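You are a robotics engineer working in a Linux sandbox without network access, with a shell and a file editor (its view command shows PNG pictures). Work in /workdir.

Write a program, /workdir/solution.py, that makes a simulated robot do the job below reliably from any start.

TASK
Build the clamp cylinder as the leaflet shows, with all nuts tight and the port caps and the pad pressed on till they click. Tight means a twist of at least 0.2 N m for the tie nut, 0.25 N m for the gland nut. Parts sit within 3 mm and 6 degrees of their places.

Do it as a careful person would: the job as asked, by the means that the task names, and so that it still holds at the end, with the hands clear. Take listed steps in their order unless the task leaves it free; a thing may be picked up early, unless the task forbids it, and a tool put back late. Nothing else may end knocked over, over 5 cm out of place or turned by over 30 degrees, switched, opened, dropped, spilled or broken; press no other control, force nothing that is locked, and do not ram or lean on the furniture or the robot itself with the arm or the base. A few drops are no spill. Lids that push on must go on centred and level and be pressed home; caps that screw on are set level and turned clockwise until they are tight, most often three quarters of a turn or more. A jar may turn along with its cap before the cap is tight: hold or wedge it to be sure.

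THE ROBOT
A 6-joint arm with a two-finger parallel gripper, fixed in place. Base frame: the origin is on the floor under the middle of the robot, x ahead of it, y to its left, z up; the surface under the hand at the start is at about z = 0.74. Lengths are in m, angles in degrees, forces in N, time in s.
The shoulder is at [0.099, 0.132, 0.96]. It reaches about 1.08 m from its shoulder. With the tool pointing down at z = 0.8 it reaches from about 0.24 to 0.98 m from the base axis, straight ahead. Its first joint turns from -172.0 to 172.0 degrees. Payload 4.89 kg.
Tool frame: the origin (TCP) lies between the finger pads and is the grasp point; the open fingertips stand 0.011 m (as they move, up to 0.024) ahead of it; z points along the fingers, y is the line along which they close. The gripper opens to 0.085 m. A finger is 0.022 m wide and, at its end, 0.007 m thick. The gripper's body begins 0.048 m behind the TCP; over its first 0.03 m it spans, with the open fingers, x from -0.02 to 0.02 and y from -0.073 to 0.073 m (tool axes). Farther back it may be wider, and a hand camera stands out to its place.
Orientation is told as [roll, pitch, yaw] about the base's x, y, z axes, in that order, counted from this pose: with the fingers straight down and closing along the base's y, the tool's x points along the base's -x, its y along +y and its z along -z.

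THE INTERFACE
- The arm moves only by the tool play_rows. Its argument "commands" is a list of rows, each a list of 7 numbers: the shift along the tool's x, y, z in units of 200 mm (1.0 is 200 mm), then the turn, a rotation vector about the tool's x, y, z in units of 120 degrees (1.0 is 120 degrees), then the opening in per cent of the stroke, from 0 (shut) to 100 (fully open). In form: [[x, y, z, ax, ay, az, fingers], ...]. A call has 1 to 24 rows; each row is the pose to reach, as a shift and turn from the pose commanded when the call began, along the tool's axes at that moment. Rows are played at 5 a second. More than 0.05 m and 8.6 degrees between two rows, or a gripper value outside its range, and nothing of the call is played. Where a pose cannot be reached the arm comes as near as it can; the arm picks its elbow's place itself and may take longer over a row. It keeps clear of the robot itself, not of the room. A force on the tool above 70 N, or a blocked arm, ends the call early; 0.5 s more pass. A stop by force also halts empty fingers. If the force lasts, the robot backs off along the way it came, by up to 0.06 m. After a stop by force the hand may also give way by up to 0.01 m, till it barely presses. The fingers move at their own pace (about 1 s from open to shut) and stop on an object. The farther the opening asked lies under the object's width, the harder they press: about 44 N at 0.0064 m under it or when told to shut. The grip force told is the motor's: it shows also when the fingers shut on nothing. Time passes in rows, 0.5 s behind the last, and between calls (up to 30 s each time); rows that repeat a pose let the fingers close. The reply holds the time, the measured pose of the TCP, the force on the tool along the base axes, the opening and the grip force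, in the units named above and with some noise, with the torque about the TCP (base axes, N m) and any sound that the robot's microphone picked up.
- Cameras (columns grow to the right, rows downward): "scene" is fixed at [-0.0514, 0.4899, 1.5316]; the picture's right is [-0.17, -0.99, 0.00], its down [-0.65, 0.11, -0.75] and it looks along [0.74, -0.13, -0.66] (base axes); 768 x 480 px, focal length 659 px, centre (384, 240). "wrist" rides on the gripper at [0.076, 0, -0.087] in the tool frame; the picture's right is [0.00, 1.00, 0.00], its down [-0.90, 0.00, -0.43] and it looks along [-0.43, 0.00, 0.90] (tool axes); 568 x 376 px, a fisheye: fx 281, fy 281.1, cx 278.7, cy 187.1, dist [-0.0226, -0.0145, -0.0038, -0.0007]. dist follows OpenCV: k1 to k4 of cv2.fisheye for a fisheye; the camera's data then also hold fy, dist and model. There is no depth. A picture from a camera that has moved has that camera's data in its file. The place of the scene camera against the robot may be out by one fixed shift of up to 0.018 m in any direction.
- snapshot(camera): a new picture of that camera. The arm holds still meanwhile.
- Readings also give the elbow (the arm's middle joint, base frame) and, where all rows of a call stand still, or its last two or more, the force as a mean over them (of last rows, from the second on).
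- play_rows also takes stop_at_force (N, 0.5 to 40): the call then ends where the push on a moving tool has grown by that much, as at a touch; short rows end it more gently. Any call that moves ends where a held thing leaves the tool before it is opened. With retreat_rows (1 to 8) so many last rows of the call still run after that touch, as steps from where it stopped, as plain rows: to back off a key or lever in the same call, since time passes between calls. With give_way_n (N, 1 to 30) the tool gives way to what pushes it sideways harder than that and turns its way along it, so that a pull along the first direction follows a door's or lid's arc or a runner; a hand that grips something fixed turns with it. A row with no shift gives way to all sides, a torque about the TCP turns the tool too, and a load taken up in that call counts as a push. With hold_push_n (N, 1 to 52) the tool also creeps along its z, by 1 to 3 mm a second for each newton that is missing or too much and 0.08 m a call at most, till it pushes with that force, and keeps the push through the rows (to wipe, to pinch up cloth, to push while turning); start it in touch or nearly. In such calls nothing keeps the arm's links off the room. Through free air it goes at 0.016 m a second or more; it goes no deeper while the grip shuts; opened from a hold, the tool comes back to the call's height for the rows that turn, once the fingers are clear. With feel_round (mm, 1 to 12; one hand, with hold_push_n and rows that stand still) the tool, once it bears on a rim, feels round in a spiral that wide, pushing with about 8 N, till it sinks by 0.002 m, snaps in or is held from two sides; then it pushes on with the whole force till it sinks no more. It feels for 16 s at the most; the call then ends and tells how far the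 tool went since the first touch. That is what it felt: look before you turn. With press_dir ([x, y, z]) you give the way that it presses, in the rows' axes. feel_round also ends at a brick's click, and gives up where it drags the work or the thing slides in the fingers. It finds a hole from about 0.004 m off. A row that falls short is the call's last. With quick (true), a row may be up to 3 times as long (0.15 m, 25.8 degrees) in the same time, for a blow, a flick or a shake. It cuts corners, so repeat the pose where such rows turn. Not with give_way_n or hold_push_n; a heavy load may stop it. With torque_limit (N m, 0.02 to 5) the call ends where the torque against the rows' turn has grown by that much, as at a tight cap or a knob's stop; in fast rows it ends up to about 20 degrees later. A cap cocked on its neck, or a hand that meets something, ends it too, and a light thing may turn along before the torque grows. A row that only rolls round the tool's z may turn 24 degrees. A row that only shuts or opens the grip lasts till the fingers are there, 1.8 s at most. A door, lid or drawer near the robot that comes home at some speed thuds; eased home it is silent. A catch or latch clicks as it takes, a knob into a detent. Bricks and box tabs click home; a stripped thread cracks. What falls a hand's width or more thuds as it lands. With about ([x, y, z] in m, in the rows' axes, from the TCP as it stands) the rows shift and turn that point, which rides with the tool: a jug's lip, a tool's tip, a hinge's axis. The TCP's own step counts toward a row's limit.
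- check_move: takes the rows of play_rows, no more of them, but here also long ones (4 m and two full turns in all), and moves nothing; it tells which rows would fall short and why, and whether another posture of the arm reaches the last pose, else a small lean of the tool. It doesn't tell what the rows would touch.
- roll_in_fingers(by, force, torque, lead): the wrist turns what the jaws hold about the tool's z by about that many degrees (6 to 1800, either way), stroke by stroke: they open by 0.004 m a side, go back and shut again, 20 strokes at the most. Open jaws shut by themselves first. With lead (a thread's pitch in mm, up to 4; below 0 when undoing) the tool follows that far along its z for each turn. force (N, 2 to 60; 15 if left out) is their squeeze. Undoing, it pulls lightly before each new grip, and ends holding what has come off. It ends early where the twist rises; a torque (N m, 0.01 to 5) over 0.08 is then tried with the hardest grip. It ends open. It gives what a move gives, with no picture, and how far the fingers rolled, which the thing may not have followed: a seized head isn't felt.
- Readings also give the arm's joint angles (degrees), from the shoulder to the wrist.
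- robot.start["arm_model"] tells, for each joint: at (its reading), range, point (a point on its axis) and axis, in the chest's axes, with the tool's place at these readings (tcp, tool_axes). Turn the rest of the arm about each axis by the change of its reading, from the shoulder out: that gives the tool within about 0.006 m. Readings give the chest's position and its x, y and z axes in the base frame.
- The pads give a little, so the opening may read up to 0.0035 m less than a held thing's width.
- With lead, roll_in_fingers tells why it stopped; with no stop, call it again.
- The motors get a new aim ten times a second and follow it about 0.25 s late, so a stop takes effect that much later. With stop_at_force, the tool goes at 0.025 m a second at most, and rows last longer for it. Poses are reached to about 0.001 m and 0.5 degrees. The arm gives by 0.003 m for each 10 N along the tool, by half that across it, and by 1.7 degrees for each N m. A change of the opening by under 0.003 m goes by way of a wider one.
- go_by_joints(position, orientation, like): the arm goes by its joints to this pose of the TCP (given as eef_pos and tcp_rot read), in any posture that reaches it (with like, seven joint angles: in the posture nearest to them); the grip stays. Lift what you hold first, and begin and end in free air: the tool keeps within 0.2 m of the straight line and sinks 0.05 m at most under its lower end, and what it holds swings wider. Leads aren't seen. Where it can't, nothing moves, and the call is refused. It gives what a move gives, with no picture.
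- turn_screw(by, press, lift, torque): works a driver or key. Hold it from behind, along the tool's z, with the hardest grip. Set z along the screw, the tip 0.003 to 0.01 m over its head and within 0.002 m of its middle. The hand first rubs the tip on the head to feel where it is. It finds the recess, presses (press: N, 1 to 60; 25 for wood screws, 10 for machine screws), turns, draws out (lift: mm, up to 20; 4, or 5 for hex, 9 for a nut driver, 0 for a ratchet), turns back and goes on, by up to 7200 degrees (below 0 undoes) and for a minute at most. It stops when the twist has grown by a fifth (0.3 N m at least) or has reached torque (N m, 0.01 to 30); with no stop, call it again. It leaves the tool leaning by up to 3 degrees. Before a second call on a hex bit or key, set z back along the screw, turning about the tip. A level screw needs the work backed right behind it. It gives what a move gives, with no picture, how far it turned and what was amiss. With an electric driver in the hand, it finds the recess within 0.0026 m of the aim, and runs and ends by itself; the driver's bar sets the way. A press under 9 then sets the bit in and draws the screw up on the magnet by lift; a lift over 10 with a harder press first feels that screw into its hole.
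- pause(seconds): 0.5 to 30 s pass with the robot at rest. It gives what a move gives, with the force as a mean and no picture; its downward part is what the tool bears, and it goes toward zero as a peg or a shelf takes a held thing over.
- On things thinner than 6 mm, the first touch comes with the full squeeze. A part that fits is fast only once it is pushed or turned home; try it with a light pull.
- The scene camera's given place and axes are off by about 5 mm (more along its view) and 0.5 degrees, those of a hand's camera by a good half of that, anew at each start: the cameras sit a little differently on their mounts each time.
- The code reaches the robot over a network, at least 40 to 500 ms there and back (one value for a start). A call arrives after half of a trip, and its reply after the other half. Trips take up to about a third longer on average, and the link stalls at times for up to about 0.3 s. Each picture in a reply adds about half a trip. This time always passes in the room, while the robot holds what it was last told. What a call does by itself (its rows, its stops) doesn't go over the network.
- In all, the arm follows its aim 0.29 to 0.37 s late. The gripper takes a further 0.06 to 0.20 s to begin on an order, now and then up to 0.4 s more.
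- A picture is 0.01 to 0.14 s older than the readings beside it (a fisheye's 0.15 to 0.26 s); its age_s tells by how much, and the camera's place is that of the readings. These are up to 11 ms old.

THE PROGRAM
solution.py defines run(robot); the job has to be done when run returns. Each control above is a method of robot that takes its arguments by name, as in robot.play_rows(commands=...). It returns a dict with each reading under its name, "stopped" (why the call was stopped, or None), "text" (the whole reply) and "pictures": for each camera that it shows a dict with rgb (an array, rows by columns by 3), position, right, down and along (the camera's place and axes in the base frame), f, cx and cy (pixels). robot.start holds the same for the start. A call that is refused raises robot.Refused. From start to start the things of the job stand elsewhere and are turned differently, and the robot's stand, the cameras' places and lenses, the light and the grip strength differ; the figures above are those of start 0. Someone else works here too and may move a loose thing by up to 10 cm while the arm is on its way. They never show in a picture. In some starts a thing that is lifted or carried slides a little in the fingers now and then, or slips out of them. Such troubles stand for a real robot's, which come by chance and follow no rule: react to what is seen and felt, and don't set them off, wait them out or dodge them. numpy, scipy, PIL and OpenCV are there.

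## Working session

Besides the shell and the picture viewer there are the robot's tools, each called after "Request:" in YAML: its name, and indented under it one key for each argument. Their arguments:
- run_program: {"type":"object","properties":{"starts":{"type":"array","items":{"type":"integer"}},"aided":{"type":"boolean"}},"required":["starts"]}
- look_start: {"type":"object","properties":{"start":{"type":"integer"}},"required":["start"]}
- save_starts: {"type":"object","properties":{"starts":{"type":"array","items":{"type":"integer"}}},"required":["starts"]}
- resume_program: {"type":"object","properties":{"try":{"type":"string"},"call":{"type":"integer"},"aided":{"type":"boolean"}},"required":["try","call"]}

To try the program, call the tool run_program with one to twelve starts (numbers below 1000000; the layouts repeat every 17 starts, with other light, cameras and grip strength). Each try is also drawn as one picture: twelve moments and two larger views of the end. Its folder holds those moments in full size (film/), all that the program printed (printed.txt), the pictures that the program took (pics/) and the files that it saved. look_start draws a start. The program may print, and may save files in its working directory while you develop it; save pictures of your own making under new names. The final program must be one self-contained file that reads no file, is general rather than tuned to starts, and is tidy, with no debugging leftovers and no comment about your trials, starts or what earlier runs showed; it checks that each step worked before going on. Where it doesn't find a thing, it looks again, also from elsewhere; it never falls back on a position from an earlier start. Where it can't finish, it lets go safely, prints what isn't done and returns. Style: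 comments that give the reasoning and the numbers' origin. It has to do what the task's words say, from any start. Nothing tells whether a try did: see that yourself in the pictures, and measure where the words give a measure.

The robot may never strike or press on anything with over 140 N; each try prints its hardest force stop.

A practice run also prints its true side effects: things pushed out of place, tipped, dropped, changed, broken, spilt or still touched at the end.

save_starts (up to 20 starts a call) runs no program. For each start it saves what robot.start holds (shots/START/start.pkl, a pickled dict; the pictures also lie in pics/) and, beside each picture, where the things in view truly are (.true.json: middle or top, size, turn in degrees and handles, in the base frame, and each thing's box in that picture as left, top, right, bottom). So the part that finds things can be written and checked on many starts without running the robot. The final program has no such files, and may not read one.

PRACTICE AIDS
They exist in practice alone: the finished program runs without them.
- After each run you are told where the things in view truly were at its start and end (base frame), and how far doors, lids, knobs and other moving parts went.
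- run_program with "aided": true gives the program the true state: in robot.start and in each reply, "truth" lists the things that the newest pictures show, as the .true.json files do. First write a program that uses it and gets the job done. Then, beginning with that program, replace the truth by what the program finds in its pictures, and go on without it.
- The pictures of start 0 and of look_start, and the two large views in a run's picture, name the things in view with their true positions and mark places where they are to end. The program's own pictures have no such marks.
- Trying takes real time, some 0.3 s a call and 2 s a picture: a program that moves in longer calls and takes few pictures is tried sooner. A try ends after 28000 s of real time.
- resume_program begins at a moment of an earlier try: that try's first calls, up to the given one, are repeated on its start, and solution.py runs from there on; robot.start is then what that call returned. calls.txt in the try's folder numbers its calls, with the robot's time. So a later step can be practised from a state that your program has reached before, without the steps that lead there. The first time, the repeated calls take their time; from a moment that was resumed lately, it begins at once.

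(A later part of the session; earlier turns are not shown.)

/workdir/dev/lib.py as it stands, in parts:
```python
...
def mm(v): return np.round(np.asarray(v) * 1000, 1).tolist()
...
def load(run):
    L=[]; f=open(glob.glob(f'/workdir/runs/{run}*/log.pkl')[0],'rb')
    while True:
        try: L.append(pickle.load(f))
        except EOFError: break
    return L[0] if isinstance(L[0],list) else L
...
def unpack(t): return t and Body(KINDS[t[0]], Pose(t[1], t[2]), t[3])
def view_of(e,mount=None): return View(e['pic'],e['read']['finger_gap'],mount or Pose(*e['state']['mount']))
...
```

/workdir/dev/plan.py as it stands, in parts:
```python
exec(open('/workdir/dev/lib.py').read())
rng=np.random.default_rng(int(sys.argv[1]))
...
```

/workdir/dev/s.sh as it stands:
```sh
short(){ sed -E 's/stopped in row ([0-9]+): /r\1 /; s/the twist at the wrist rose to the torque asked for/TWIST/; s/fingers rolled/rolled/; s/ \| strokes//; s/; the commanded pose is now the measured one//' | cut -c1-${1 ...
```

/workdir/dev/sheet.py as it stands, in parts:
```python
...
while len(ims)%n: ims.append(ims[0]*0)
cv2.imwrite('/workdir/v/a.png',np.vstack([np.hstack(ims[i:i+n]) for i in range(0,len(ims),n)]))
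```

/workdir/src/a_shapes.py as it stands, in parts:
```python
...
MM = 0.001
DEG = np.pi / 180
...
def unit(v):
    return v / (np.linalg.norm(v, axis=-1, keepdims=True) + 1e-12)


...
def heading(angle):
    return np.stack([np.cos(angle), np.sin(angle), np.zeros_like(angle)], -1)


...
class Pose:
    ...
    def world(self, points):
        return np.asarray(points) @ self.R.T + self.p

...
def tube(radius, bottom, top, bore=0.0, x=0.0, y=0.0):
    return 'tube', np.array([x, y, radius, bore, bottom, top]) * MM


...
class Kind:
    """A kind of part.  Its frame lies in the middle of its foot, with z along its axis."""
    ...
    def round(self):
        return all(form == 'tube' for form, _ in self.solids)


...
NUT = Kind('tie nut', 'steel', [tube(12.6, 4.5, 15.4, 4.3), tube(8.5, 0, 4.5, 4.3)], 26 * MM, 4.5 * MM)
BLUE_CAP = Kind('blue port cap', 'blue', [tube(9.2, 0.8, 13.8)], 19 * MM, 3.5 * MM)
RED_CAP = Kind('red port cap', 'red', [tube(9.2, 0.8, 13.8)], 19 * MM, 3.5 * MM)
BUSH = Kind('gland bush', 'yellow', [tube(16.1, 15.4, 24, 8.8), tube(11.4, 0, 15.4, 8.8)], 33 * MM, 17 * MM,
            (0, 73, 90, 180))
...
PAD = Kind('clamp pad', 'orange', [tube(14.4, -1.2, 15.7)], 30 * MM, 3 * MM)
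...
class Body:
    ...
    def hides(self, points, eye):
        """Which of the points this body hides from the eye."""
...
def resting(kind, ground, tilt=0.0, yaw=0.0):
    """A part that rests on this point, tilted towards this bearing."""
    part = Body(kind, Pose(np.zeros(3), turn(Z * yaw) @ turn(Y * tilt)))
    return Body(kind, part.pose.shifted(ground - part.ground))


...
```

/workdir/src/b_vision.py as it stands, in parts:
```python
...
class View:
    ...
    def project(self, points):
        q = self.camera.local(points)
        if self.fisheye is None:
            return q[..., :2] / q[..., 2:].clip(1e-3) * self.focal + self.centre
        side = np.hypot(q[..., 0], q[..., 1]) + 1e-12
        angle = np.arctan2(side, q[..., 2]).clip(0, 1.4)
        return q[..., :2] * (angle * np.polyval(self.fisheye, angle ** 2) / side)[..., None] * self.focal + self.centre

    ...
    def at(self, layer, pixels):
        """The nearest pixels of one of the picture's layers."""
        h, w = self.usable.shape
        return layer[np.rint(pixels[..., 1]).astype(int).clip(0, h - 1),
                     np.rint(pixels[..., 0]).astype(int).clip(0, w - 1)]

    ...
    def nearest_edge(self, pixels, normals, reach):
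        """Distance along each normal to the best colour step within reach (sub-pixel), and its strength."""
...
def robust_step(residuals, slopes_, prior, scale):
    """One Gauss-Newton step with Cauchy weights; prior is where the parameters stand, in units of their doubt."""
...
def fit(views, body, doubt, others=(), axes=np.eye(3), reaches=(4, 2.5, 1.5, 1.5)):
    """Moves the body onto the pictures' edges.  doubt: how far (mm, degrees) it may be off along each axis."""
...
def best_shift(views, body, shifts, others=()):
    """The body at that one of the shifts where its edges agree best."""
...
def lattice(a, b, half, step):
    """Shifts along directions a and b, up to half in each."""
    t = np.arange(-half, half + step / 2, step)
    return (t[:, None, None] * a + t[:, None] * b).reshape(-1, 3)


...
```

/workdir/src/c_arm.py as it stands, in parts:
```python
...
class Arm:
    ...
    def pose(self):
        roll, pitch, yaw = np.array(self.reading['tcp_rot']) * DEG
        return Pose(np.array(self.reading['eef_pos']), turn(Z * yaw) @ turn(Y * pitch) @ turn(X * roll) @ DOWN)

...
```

```bash
cd /workdir && for n in 1 2 11 14; do echo == $n; grep "#" runs/016_start$n/trace.txt | grep -v "true tilt 0\|confirm\|base \[" | cut -c1-130 | awk '!/truth/{c=0;print;next} {if(c++<1)print}'; done
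```

```text
== 1
   # survey [('gland bush', 0.42), ('tie nut', 0.38)] missing []
   # TIP tie nut -47 0.0075
   # PHOTOS lying tie nut from 12
   # truth tie nut [1.8, -4.4, -0.0] tilt 90 believed 90 yaw -59.0 30 z 0.752 [0.026, 0.026, 0.015]
   # TIP tie nut 43 0.0
   # FAILED no room to tip
   # survey [('tie nut', 0.42), ('tie nut', 0.4)] missing ['tie nut']
   # TIP red port cap 43 0.0125
   # PHOTOS lying red port cap from 22
   # truth red port cap [-1.8, 0.9, -0.0] tilt 89 believed 90 yaw 164.0 -105 z 0.749 [0.019, 0.019, 0.014]
   # TIP red port cap 43 0.0
   # FAILED no room to tip
   # survey [('gland bush', 0.39), ('tie nut', 0.38)] missing ['tie nut']
   # TIP gland nut -47 0.0125
   # PHOTOS lying gland nut from 32
   # truth gland nut [2.7, -1.6, 0.0] tilt 90 believed 90 yaw 150.0 60 z 0.763 [0.046, 0.046, 0.032]
   # TIP gland nut -47 0.02
   # truth gland nut [0.0, 0.0, 0.0] tilt 90 believed 90 yaw 150.0 60 z 0.763 [0.046, 0.046, 0.032]
   # PHOTOS upside down gland nut from 38
   # truth gland nut [-0.1, 0.3, 0.0] tilt 180 believed 180 yaw 106.0 -119 z 0.756 [0.046, 0.046, 0.032]
   # grasp gland nut 180 [120, -47, -90] 0.0
   # truth gland nut [0.0, 0.0, 0.0] tilt 180 believed 180 yaw 106.0 -119 z 0.756 [0.046, 0.046, 0.032]
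   # grasp gland nut 90 [60, -47, -90] 0.0
   # truth gland nut [-2.8, 1.4, 0.0] tilt 90 believed 90 yaw -30.0 -120 z 0.763 [0.046, 0.046, 0.032]
   # grasp gland nut 0 [105, 0, 0] 0
   # in hand [0.0, 0.5, -0.2] 0.55
   # TAKEN True
== 2
   # survey [('blue port cap', 0.48), ('stop ring', 0.43)] missing []
   # TIP gland bush -47 0.02
   # PHOTOS lying gland bush from 12
   # truth gland bush [5.4, -0.8, -0.0] tilt 74 believed 90 yaw 104.0 165 z 0.755 [0.033, 0.033, 0.024]
   # TIP gland bush -47 0.0125
   # truth gland bush [0.0, 0.0, -0.0] tilt 74 believed 90 yaw 104.0 165 z 0.755 [0.033, 0.033, 0.024]
   # PHOTOS upside down gland bush from 18
   # truth gland bush [0.3, -1.0, 0.0] tilt 74 believed 180 yaw 104.0 -15 z 0.755 [0.033, 0.033, 0.024]
   # grasp gland bush 180 [225, -47, -90] 0.0
   # truth gland bush [0.0, 0.0, 0.0] tilt 74 believed 180 yaw 104.0 -15 z 0.755 [0.033, 0.033, 0.024]
   # grasp gland bush 90 [165, -47, -90] 0.0
   # truth gland bush [-7.0, -1.1, -0.0] tilt 74 believed 90 yaw -120.0 -15 z 0.754 [0.033, 0.033, 0.024]
   # grasp gland bush 0 [225, 0, 0] 0
   # TROUBLE it is no longer where it was seen
   # survey [('tie nut', 0.42), ('tie nut', 0.33)] missing []
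   # grasp gland bush 0 [225, 0, 0] 0
   # in hand [-0.0, 0.8, -0.1] 0.54
   # TAKEN True
   # TIP clamp pad 43 0.0125
   # FAILED it is no longer where it was seen
   # survey [('red port cap', 0.46), ('blue port cap', 0.43)] missing []
   # TIP wiper 43 0.0125
   # PHOTOS lying wiper from 42
   # truth wiper [-1.3, -0.9, 0.0] tilt 90 believed 90 yaw -105.0 165 z 0.755 [0.029, 0.029, 0.011]
   # TIP wiper -47 0.0
   # FAILED no room to tip
   # survey [('red port cap', 0.46), ('stop ring', 0.45)] missing ['wiper']
== 11
   # survey [('red port cap', 0.46), ('blue port cap', 0.45)] missing []
   # TIP barrel -47 0.02
   # PHOTOS lying barrel from 12
   # truth barrel [0.4, -0.0, 0.0] tilt 90 believed 90 yaw 150.0 -120 z 0.769 [0.058, 0.058, 0.055]
   # grasp barrel 90 [-120, 43, 90] 0.0
   # truth barrel [0.0, 0.0, 0.0] tilt 90 believed 90 yaw 150.0 -120 z 0.769 [0.058, 0.058, 0.055]
   # grasp barrel 0 [240, 0, 0] 0
   # in hand [0.2, -0.1, -0.2] 0.59
   # TAKEN True
   # TIP piston rod -57 0.02
   # PHOTOS lying piston rod from 23
   # truth piston rod [-0.1, 0.1, 0.0] tilt 100 believed 100 yaw 170.0 -90 z 0.757 [0.049, 0.049, 0.125]
   # grasp piston rod 100 [-90, 43, 100] 0.0
   # truth piston rod [0.0, 0.0, 0.0] tilt 100 believed 100 yaw 170.0 -90 z 0.757 [0.049, 0.049, 0.125]
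   # grasp piston rod 0 [270, 0, 0] 0
   # in hand [-0.2, -0.6, 0.6] 0.62
   # TAKEN True
   # TIP stop ring 43 0.0075
   # FAILED it slipped out of the fingers
   # survey [('tie nut', 0.4), ('blue port cap', 0.37)] missing []
   # TIP blue port cap -47 0.0125
   # PHOTOS lying blue port cap from 40
   # truth blue port cap [-0.4, -0.8, 0.0] tilt 89 believed 90 yaw -149.0 -60 z 0.749 [0.019, 0.019, 0.014]
   # TIP blue port cap -47 -1
   # FAILED no room to tip
   # survey [('red port cap', 0.46), ('blue port cap', 0.44)] missing []
== 14
   # survey [('tie nut', 0.48), ('red port cap', 0.44)] missing []
   # TIP wiper 43 0.0125
   # PHOTOS lying wiper from 12
   # truth wiper [0.4, -0.3, 0.0] tilt 90 believed 90 yaw 60.0 -30 z 0.755 [0.029, 0.029, 0.011]
   # TIP wiper 43 0.0125
   # truth wiper [0.0, 0.0, 0.0] tilt 90 believed 90 yaw 60.0 -30 z 0.755 [0.029, 0.029, 0.011]
   # PHOTOS upside down wiper from 18
   # truth wiper [2.7, 1.0, -0.0] tilt 180 believed 180 yaw 130.0 150 z 0.745 [0.029, 0.029, 0.011]
   # grasp wiper 180 [180, 43, 90] 0.0
   # truth wiper [0.0, 0.0, -0.0] tilt 180 believed 180 yaw 130.0 150 z 0.745 [0.029, 0.029, 0.011]
   # grasp wiper 90 [150, 43, 90] 0.0
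   # truth wiper [-0.7, -1.9, -0.0] tilt 90 believed 90 yaw 60.0 150 z 0.754 [0.029, 0.029, 0.011]
   # grasp wiper 0 [210, 0, 0] 0
   # in hand [0.0, 0.3, 0.0] 0.57
   # TAKEN True
   # TIP tie nut -47 0.0125
   # PHOTOS lying tie nut from 31
   # truth tie nut [-0.1, -0.3, -0.0] tilt 90 believed 90 yaw 89.0 -180 z 0.752 [0.026, 0.026, 0.015]
   # TIP tie nut -47 0.0125
   # truth tie nut [0.0, 0.0, -0.0] tilt 90 believed 90 yaw 89.0 -180 z 0.752 [0.026, 0.026, 0.015]
   # PHOTOS upside down tie nut from 37
   # truth tie nut [-0.2, 0.9, -0.0] tilt 180 believed 180 yaw 114.0 0 z 0.747 [0.026, 0.026, 0.015]
   # grasp tie nut 180 [210, -47, -90] 0.0
   # truth tie nut [0.0, 0.0, -0.0] tilt 180 believed 180 yaw 114.0 0 z 0.747 [0.026, 0.026, 0.015]
   # grasp tie nut 90 [180, -47, -90] 0.0
   # truth tie nut [-0.2, -1.5, -0.0] tilt 90 believed 90 yaw 90.0 0 z 0.752 [0.026, 0.026, 0.015]
   # grasp tie nut 0 [225, 0, 0] 0
   # in hand [0.0, 0.1, -0.1] 0.58
   # TAKEN True
   # TIP gland bush 43 0.0125
   # PHOTOS lying gland bush from 50
   # truth gland bush [-3.8, 1.7, -0.0] tilt 74 believed 90 yaw -74.0 -30 z 0.755 [0.033, 0.033, 0.024]
   # TIP gland bush 43 0.0
   # FAILED no room to tip
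   # survey [('red port cap', 0.47), ('tie nut', 0.47)] missing ['gland bush']
```

```bash
cd /workdir && source dev/s.sh; grep -A22 "TIP stop ring" runs/016_start11/trace.txt | short 170 | head -24;  grep -A12 "TIP clamp pad" runs/016_start2/trace.txt | short 170 | head -14; cat > dev/crop.py <<'EOF'
exec(open('/workdir/dev/lib.py').read())
# crop.py run:idx,idx:name ... -> crops round the true place of the named thing
ims=[]
for a in sys.argv[1:]:
    run,idx,name=a.split(':'); L=load(run)
    for i in map(int,idx.split(',')):
        e=L[i]; v=view_of(e); c=[t for t in e['truth'] if t['name']==name] if e['truth'] else []
        P=np.array(e['read']['eef_pos'])
        u=v.project(np.array(min(c,key=lambda t:np.linalg.norm(t['centre']-P)-0.05*(t['tilt']>30))['centre'])) if c else np.array([284,188])
        h=50; x,y=np.clip(u,h,[568-h,376-h]).astype(int)
        im=cv2.resize(v.rgb[y-h:y+h,x-h:x+h,::-1],(260,260),interpolation=cv2.INTER_CUBIC); cv2.putText(im,f'{run[-2:]}:{i}',(4,14),0,0.5,(0,255,255),1); ims.append(im[::1])
while len(ims)%5: ims.append(ims[0]*0)
cv2.imwrite('/workdir/v/a.png',np.vstack([np.hstack(ims[i:i+5]) for i in range(0,len(ims),5)]))
EOF
python3 dev/crop.py "016_start1:22,23,24,25:port cap" "016_start1:32,33,38,39,40:gland nut" "016_start14:12,13,14,18,19:wiper" "016_start14:31,32,33,37,38:tie nut" "016_start2:12,13,14:gland bush" "016_start11:40,41,42:port cap"
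```

```text
   # TIP stop ring 43 0.0075
119 t268/322 play 10  tcp [153.9, -100.5, 88.1] [0.0, -43.0, 89.9] F [-0.9, 0.4, -0.1] T [0.01, 0.0, -0.01] g 48.6 0 
120 snap 32
   # confirm stop ring [-0.8, -1.4, 0.0] 0.63 0.96
   # true tilt 0
121 t270/326 play 6  tcp [153.7, -100.1, 79.9] [0.0, -43.0, 89.9] F [0.2, 0.1, -0.2] T [0.0, -0.01, 0.03] g 48.6 0 
122 t274/329 play 13 stop_at_f=5 tcp [154.9, -99.5, 27.3] [0.0, -43.0, 89.9] F [-0.5, 0.1, -0.3] T [0.01, 0.0, -0.02] g 48.6 0 
123 snap 33
   # confirm stop ring [-0.2, 1.3, 0.0] 0.5 0.96
   # true tilt 0
124 t276/332 play 2  tcp [154.9, -99.5, 27.5] [-0.1, -43.0, 89.9] F [-0.0, 0.1, 0.3] T [-0.02, 0.01, 0.01] g 32.1 34 
125 t279/335 play 4  foot [154.2, -113.0, 92.3] [0.0, -42.9, 89.8] F [-0.1, 0.3, -0.9] T [-0.04, -0.02, 0.01] g 32.1 34 
126 t282/338 play 22  foot [185.0, -105.1, 99.7] [-38.9, 16.7, 159.7] F [1.1, -0.1, 0.1] T [0.03, 0.06, -0.05] g 0.1 26 heard: thud | r14 the held thing left the tool
   # FAILED it slipped out of the fingers
127 t284/339 play 2  tcp [204.2, -92.6, 119.5] [-39.1, 16.2, 159.3] F [-0.2, 0.1, 0.0] T [0.01, 0.01, 0.02] g 41.7 0 
128 t286/340 play 2  tcp [205.4, -92.0, 151.2] [-39.1, 16.2, 159.4] F [0.4, -0.7, -0.4] T [0.06, -0.05, 0.04] g 41.7 0 
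129 t288/341 play 5  tcp [203.8, -94.7, 301.1] [-39.1, 16.2, 159.3] F [0.7, -0.2, 0.6] T [0.03, 0.0, 0.01] g 41.7 0 
130 t291/343 play 11  tcp [-220.6, -17.5, 296.1] [-0.2, -0.6, 149.7] F [-0.3, -0.4, -0.6] T [-0.03, -0.02, 0.0] g 85.0 0 
131 snap 34
132 t293/346 play 2  tcp [-220.9, -16.9, 301.0] [-0.2, -0.6, 149.7] F [-0.4, -0.1, -1.0] T [0.01, -0.01, -0.01] g 85.0 0 
133 t295/348 play 6  tcp [-223.9, 205.9, 303.0] [0.2, 0.0, 149.8] F [-0.4, -0.2, 0.2] T [0.03, 0.04, 0.0] g 85.0 0 
134 snap 35
135 t299/352 play 13  tcp [214.3, 204.4, 299.8] [0.0, 0.1, 149.9] F [-0.8, 0.5, -0.5] T [-0.02, 0.01, 0.06] g 85.0 0 
   # TIP clamp pad 43 0.0125
112 t242/325 play 2  tcp [-204.6, 214.5, 89.0] [-0.1, -0.2, 45.2] F [0.2, 0.1, 0.6] T [0.0, 0.0, -0.03] g 43.1 0 
113 t244/326 play 7  tcp [-178.1, 64.2, 88.0] [0.0, -42.9, 44.9] F [0.4, -0.2, 0.3] T [0.04, 0.01, 0.02] g 46.4 0 
114 snap 34
   # confirm clamp pad [0.1, 0.5, 0.0] 0.68 0.97
   # true tilt 0
115 t246/330 play 6  tcp [-178.7, 62.8, 79.9] [0.0, -43.0, 44.9] F [0.2, -0.7, -0.5] T [0.0, 0.01, -0.03] g 46.4 0 
116 t249/332 play 13 stop_at_f=5 tcp [-178.8, 63.9, 28.7] [0.0, -42.9, 44.9] F [-0.1, -0.4, -0.4] T [0.0, 0.0, 0.02] g 46.4 0 
117 snap 35
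   # confirm clamp pad [4.2, 3.3, 0.0] 0.54 0.95
   # FAILED it is no longer where it was seen
118 t251/334 play 2  tcp [-177.2, 64.8, 61.6] [0.0, -43.0, 44.9] F [-0.1, -0.9, -0.6] T [0.05, 0.03, 0.02] g 46.4 0 
119 t253/335 play 7  tcp [-177.3, 61.9, 300.1] [0.0, -42.9, 44.9] F [0.1, 0.7, 0.8] T [-0.01, 0.01, -0.02] g 46.4 0 
```

View /workdir/v/a.png

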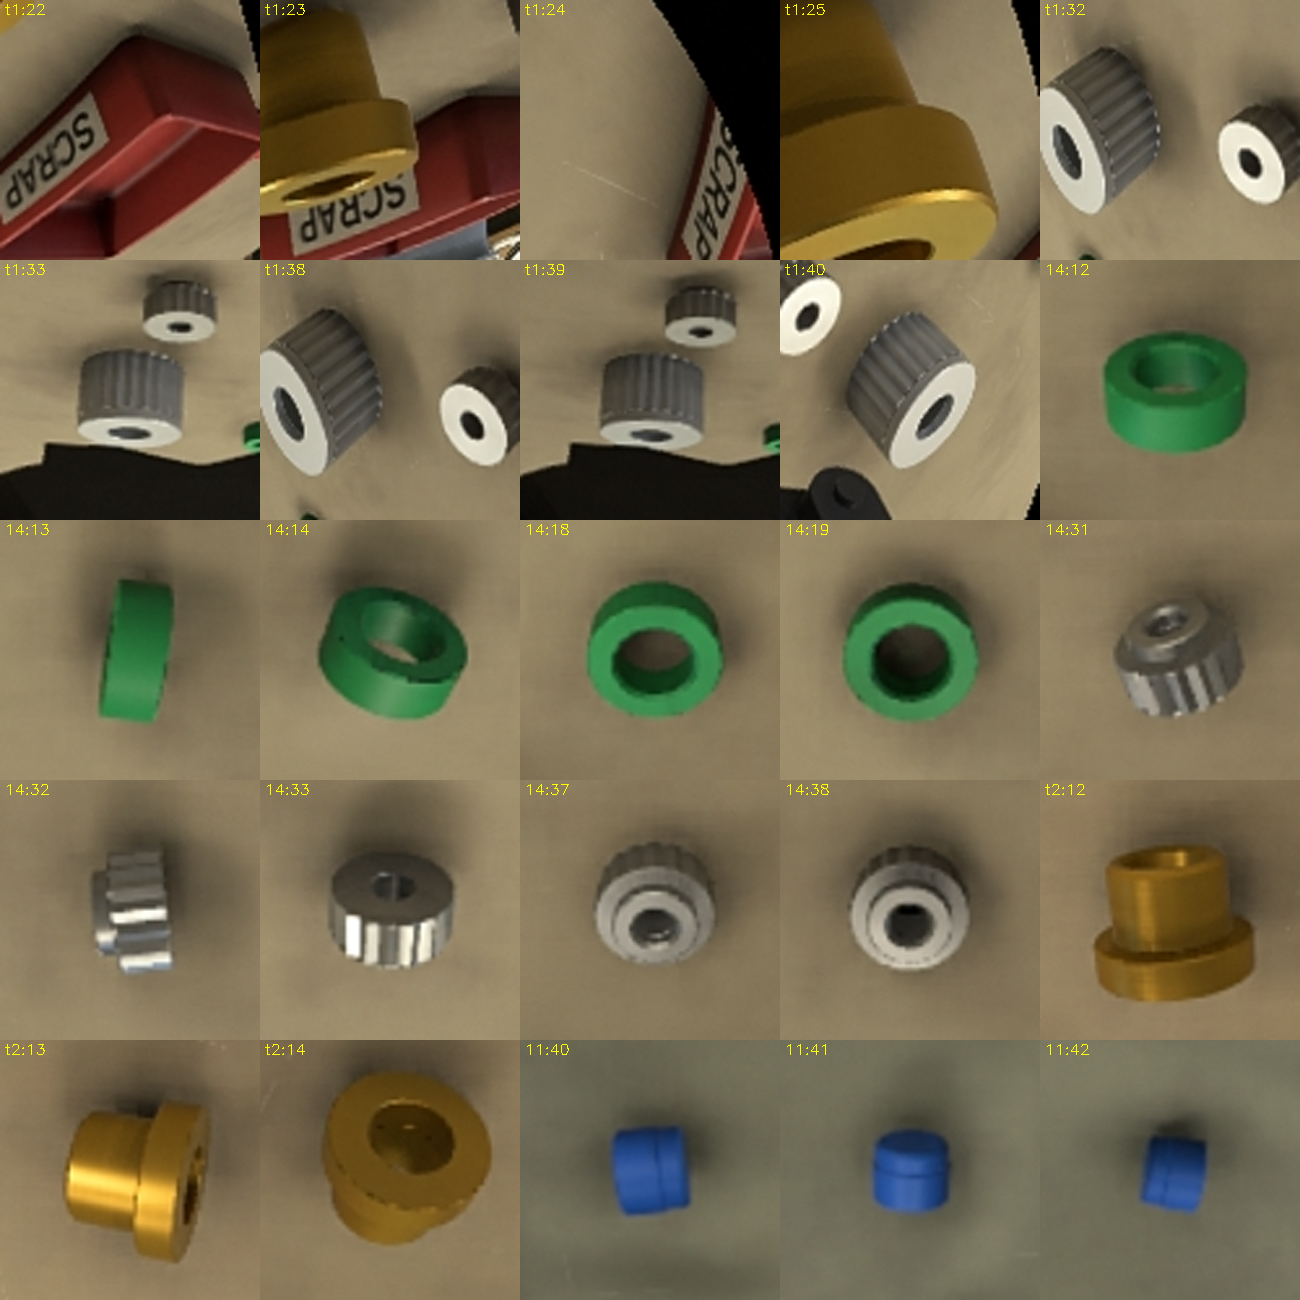

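```bash
cd /workdir && sed -i "s#runs/{run}\*/log.pkl#runs/{run}/log.pkl#" dev/lib.py && python3 dev/crop.py "016_start1:22,23,24,25:port cap" "016_start1:32,33,34,35,38,39,40:gland nut" "016_start14:11,26,27:wiper" "016_start2:34,35:clamp pad" "016_start11:23,24:piston rod" "016_start11:12,13:cylinder barrel"
```

```text
(no output)
```

View /workdir/v/a.png

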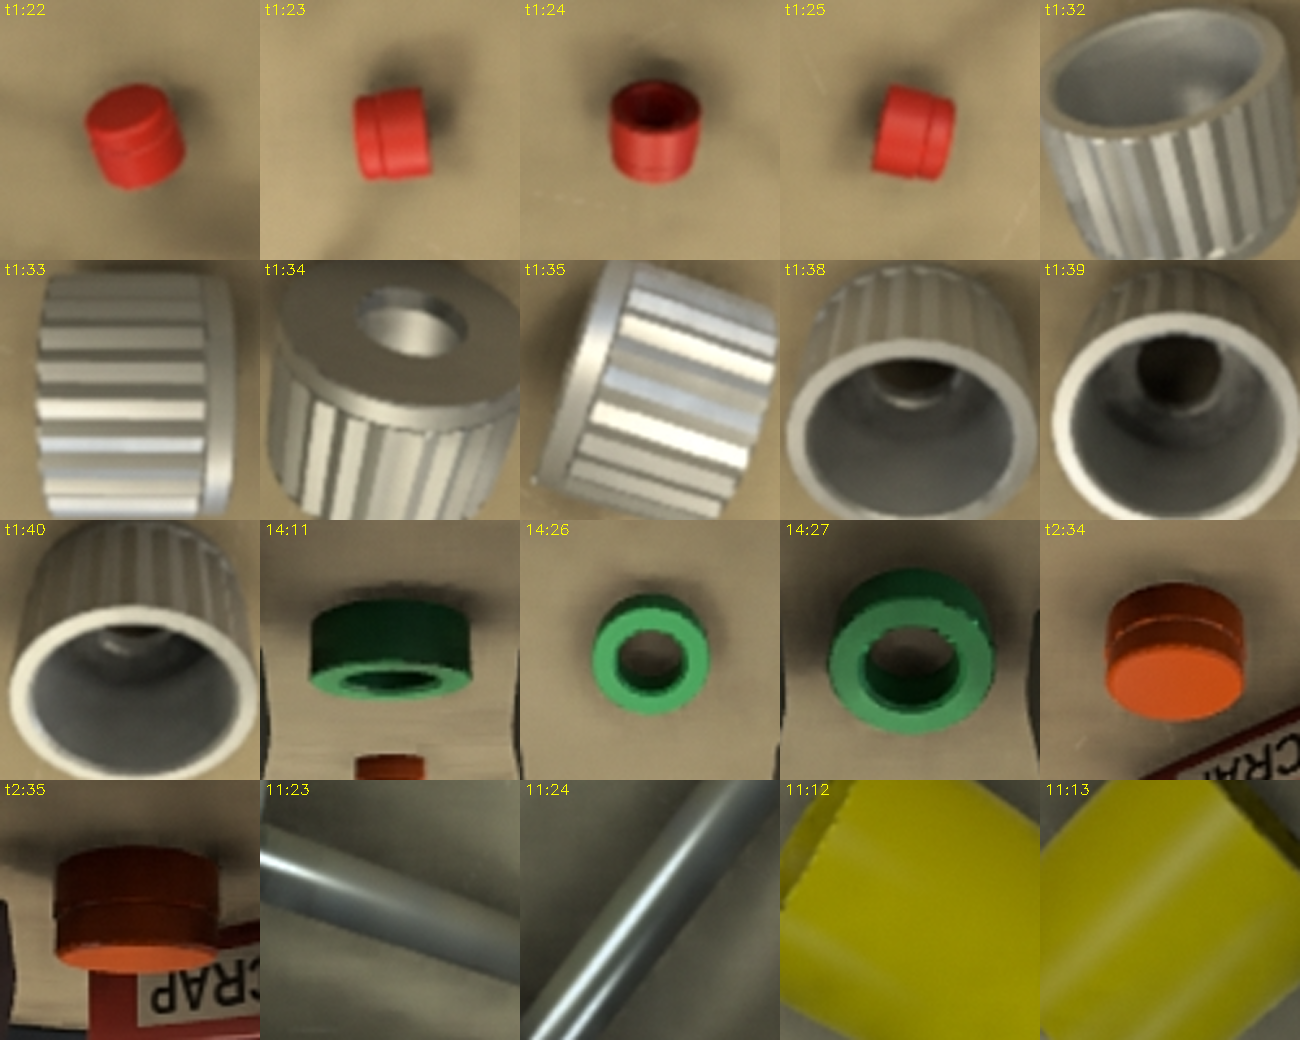

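```bash
cd /workdir && cat > dev/rings.py <<'EOF'
exec(open('/workdir/dev/lib.py').read())
def rings(run,idx,kind,tilt,yaw,guesses):
    L=load(run); views=[view_of(L[i]) for i in idx]; e=L[idx[-1]]
    b=min((unpack(t) for t in e['state']['loose'] if t[0]==kind.name),key=lambda b:abs(b.tilt-tilt*DEG)+np.linalg.norm(b.middle-e['read']['eef_pos']))
    b=resting(kind,b.ground,tilt*DEG,yaw*DEG)
    b=fit(views,best_shift(views,b,lattice(X,Y,6*MM,MM)),(3,3,1,0,0,5),reaches=(3,2,1.5,1.5))
    print(kind.name,tilt,'score',round(b.score,2),'ground',mm(b.ground))
    for r,z in guesses:
        for it,reach in enumerate((3,2,1.5,1.5)):
            A=[];d=[]
            for v in views:
                h=heading(np.arange(60)*6*DEG); P=b.pose.world(h*r*MM+Z*z*MM); ok=~b.hides(P+unit(v.camera.p-P)*2*MM,v.camera.p); u=v.project(P); ok&=v.at(v.usable,u)
                t=unit(v.project(P+1e-4*np.cross(Z,h)@b.pose.R.T)-u); n=t[:,::-1]*[-1,1]; dist,s=v.nearest_edge(u,n,reach); ok&=s>3
                J=np.stack([((v.project(P+1e-5*m)-u)*n).sum(1)/1e-5*MM for m in (h@b.pose.R.T,b.pose.R[:,2])],1)
                A.append(J[ok]); d.append(-dist[ok])
            A=np.vstack(A); d=np.concatenate(d); st=robust_step(d,A,np.zeros(2),reach/4); r+=st[0]; z+=st[1]
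        print('   r %.1f z %.1f n %d med %.2f'%(r,z,len(d),np.median(np.abs(d))))
if __name__=='__main__':
    rings('016_start14',[37,38,39,40],NUT,180,0,[(12.6,4.5),(8.5,0),(8.5,4.5),(4.3,0),(12.6,15.4)])
    rings('016_start14',[31,32,33,34],NUT,90,180,[(12.6,4.5),(8.5,0),(8.5,4.5),(4.3,0),(12.6,15.4),(4.3,15.4)])
    rings('016_start1',[22,23,24,25],RED_CAP,90,-105,[(9.2,0),(7,0),(9.2,9.5),(9.2,13.8)])
    rings('016_start11',[40,41,42,43],BLUE_CAP,90,-60,[(9.2,0),(7,0),(9.2,9.5),(9.2,13.8)])
    G=Kind('gland nut','steel',[tube(22.4,0,31.8,18.5),tube(22.4,28,31.8,9.5)])
    rings('016_start1',[38,39,40,41],G,180,0,[(22.4,0),(18.5,0),(9.5,28),(22.4,31.8)])
    rings('016_start1',[32,33,34,35],G,90,60,[(22.4,0),(18.5,0),(22.4,28),(22.4,31.8),(9.5,31.8)])
    rings('016_start2',[12,13,14,15],BUSH,74,165,[(11.4,0),(8.8,0),(16.1,15.4),(16.1,24),(8.8,24)])
    rings('016_start2',[34],PAD,0,0,[(14.4,7),(14.4,15.7)])
EOF
python3 dev/rings.py
```

```text
tie nut 180 score 0.47 ground [348.8, 438.3, 739.4]
   r 12.7 z 4.4 n 239 med 0.28
   r 8.6 z 0.8 n 224 med 0.52
   r 8.4 z 4.7 n 117 med 0.57
   r 5.1 z 0.1 n 229 med 0.42
   r 12.8 z 14.6 n 124 med 0.39
tie nut 90 score 0.32 ground [348.6, 437.3, 739.2]
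   r 12.6 z 4.4 n 129 med 0.39
   r 8.6 z 0.5 n 134 med 0.41
   r 8.2 z 4.7 n 17 med 0.27
   r 5.2 z 0.2 n 50 med 0.17
   r 12.6 z 15.3 n 189 med 0.40
   r 4.0 z 14.6 n 54 med 0.39
red port cap 90 score 0.52 ground [432.3, -378.0, 739.7]
   r 8.9 z 0.7 n 207 med 0.33
   r 8.9 z 0.7 n 207 med 0.33
   r 9.4 z 9.2 n 125 med 0.51
   r 8.1 z 14.9 n 144 med 0.30
blue port cap 90 score 0.43 ground [23.9, 741.5, 739.2]
   r 7.9 z -0.0 n 145 med 0.28
   r 7.8 z -0.0 n 141 med 0.26
   r 9.4 z 8.8 n 111 med 0.31
   r 8.0 z 14.7 n 198 med 0.48
gland nut 180 score 0.55 ground [337.7, -359.4, 740.0]
   r 22.7 z -0.4 n 240 med 0.26
   r 19.0 z -0.6 n 211 med 0.33
   r 9.1 z 27.9 n 141 med 0.40
   r 22.3 z 32.1 n 90 med 0.37
gland nut 90 score 0.42 ground [337.4, -360.6, 740.9]
   r 22.5 z 0.1 n 131 med 0.41
   r 19.6 z -0.1 n 50 med 0.21
   r 22.0 z 27.6 n 77 med 0.59
   r 22.4 z 31.8 n 160 med 0.37
   r 9.8 z 31.9 n 85 med 0.52
gland bush 74 score 0.46 ground [485.4, 511.8, 740.3]
   r 11.0 z -0.0 n 135 med 0.39
   r 10.5 z -0.2 n 99 med 0.35
   r 16.0 z 15.9 n 122 med 0.34
   r 16.3 z 23.6 n 208 med 0.42
   r 8.3 z 23.7 n 178 med 0.52
clamp pad 0 score 0.69 ground [467.1, 665.9, 739.2]
   r 14.9 z 8.2 n 33 med 0.17
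   r 14.5 z 15.6 n 59 med 0.20
```

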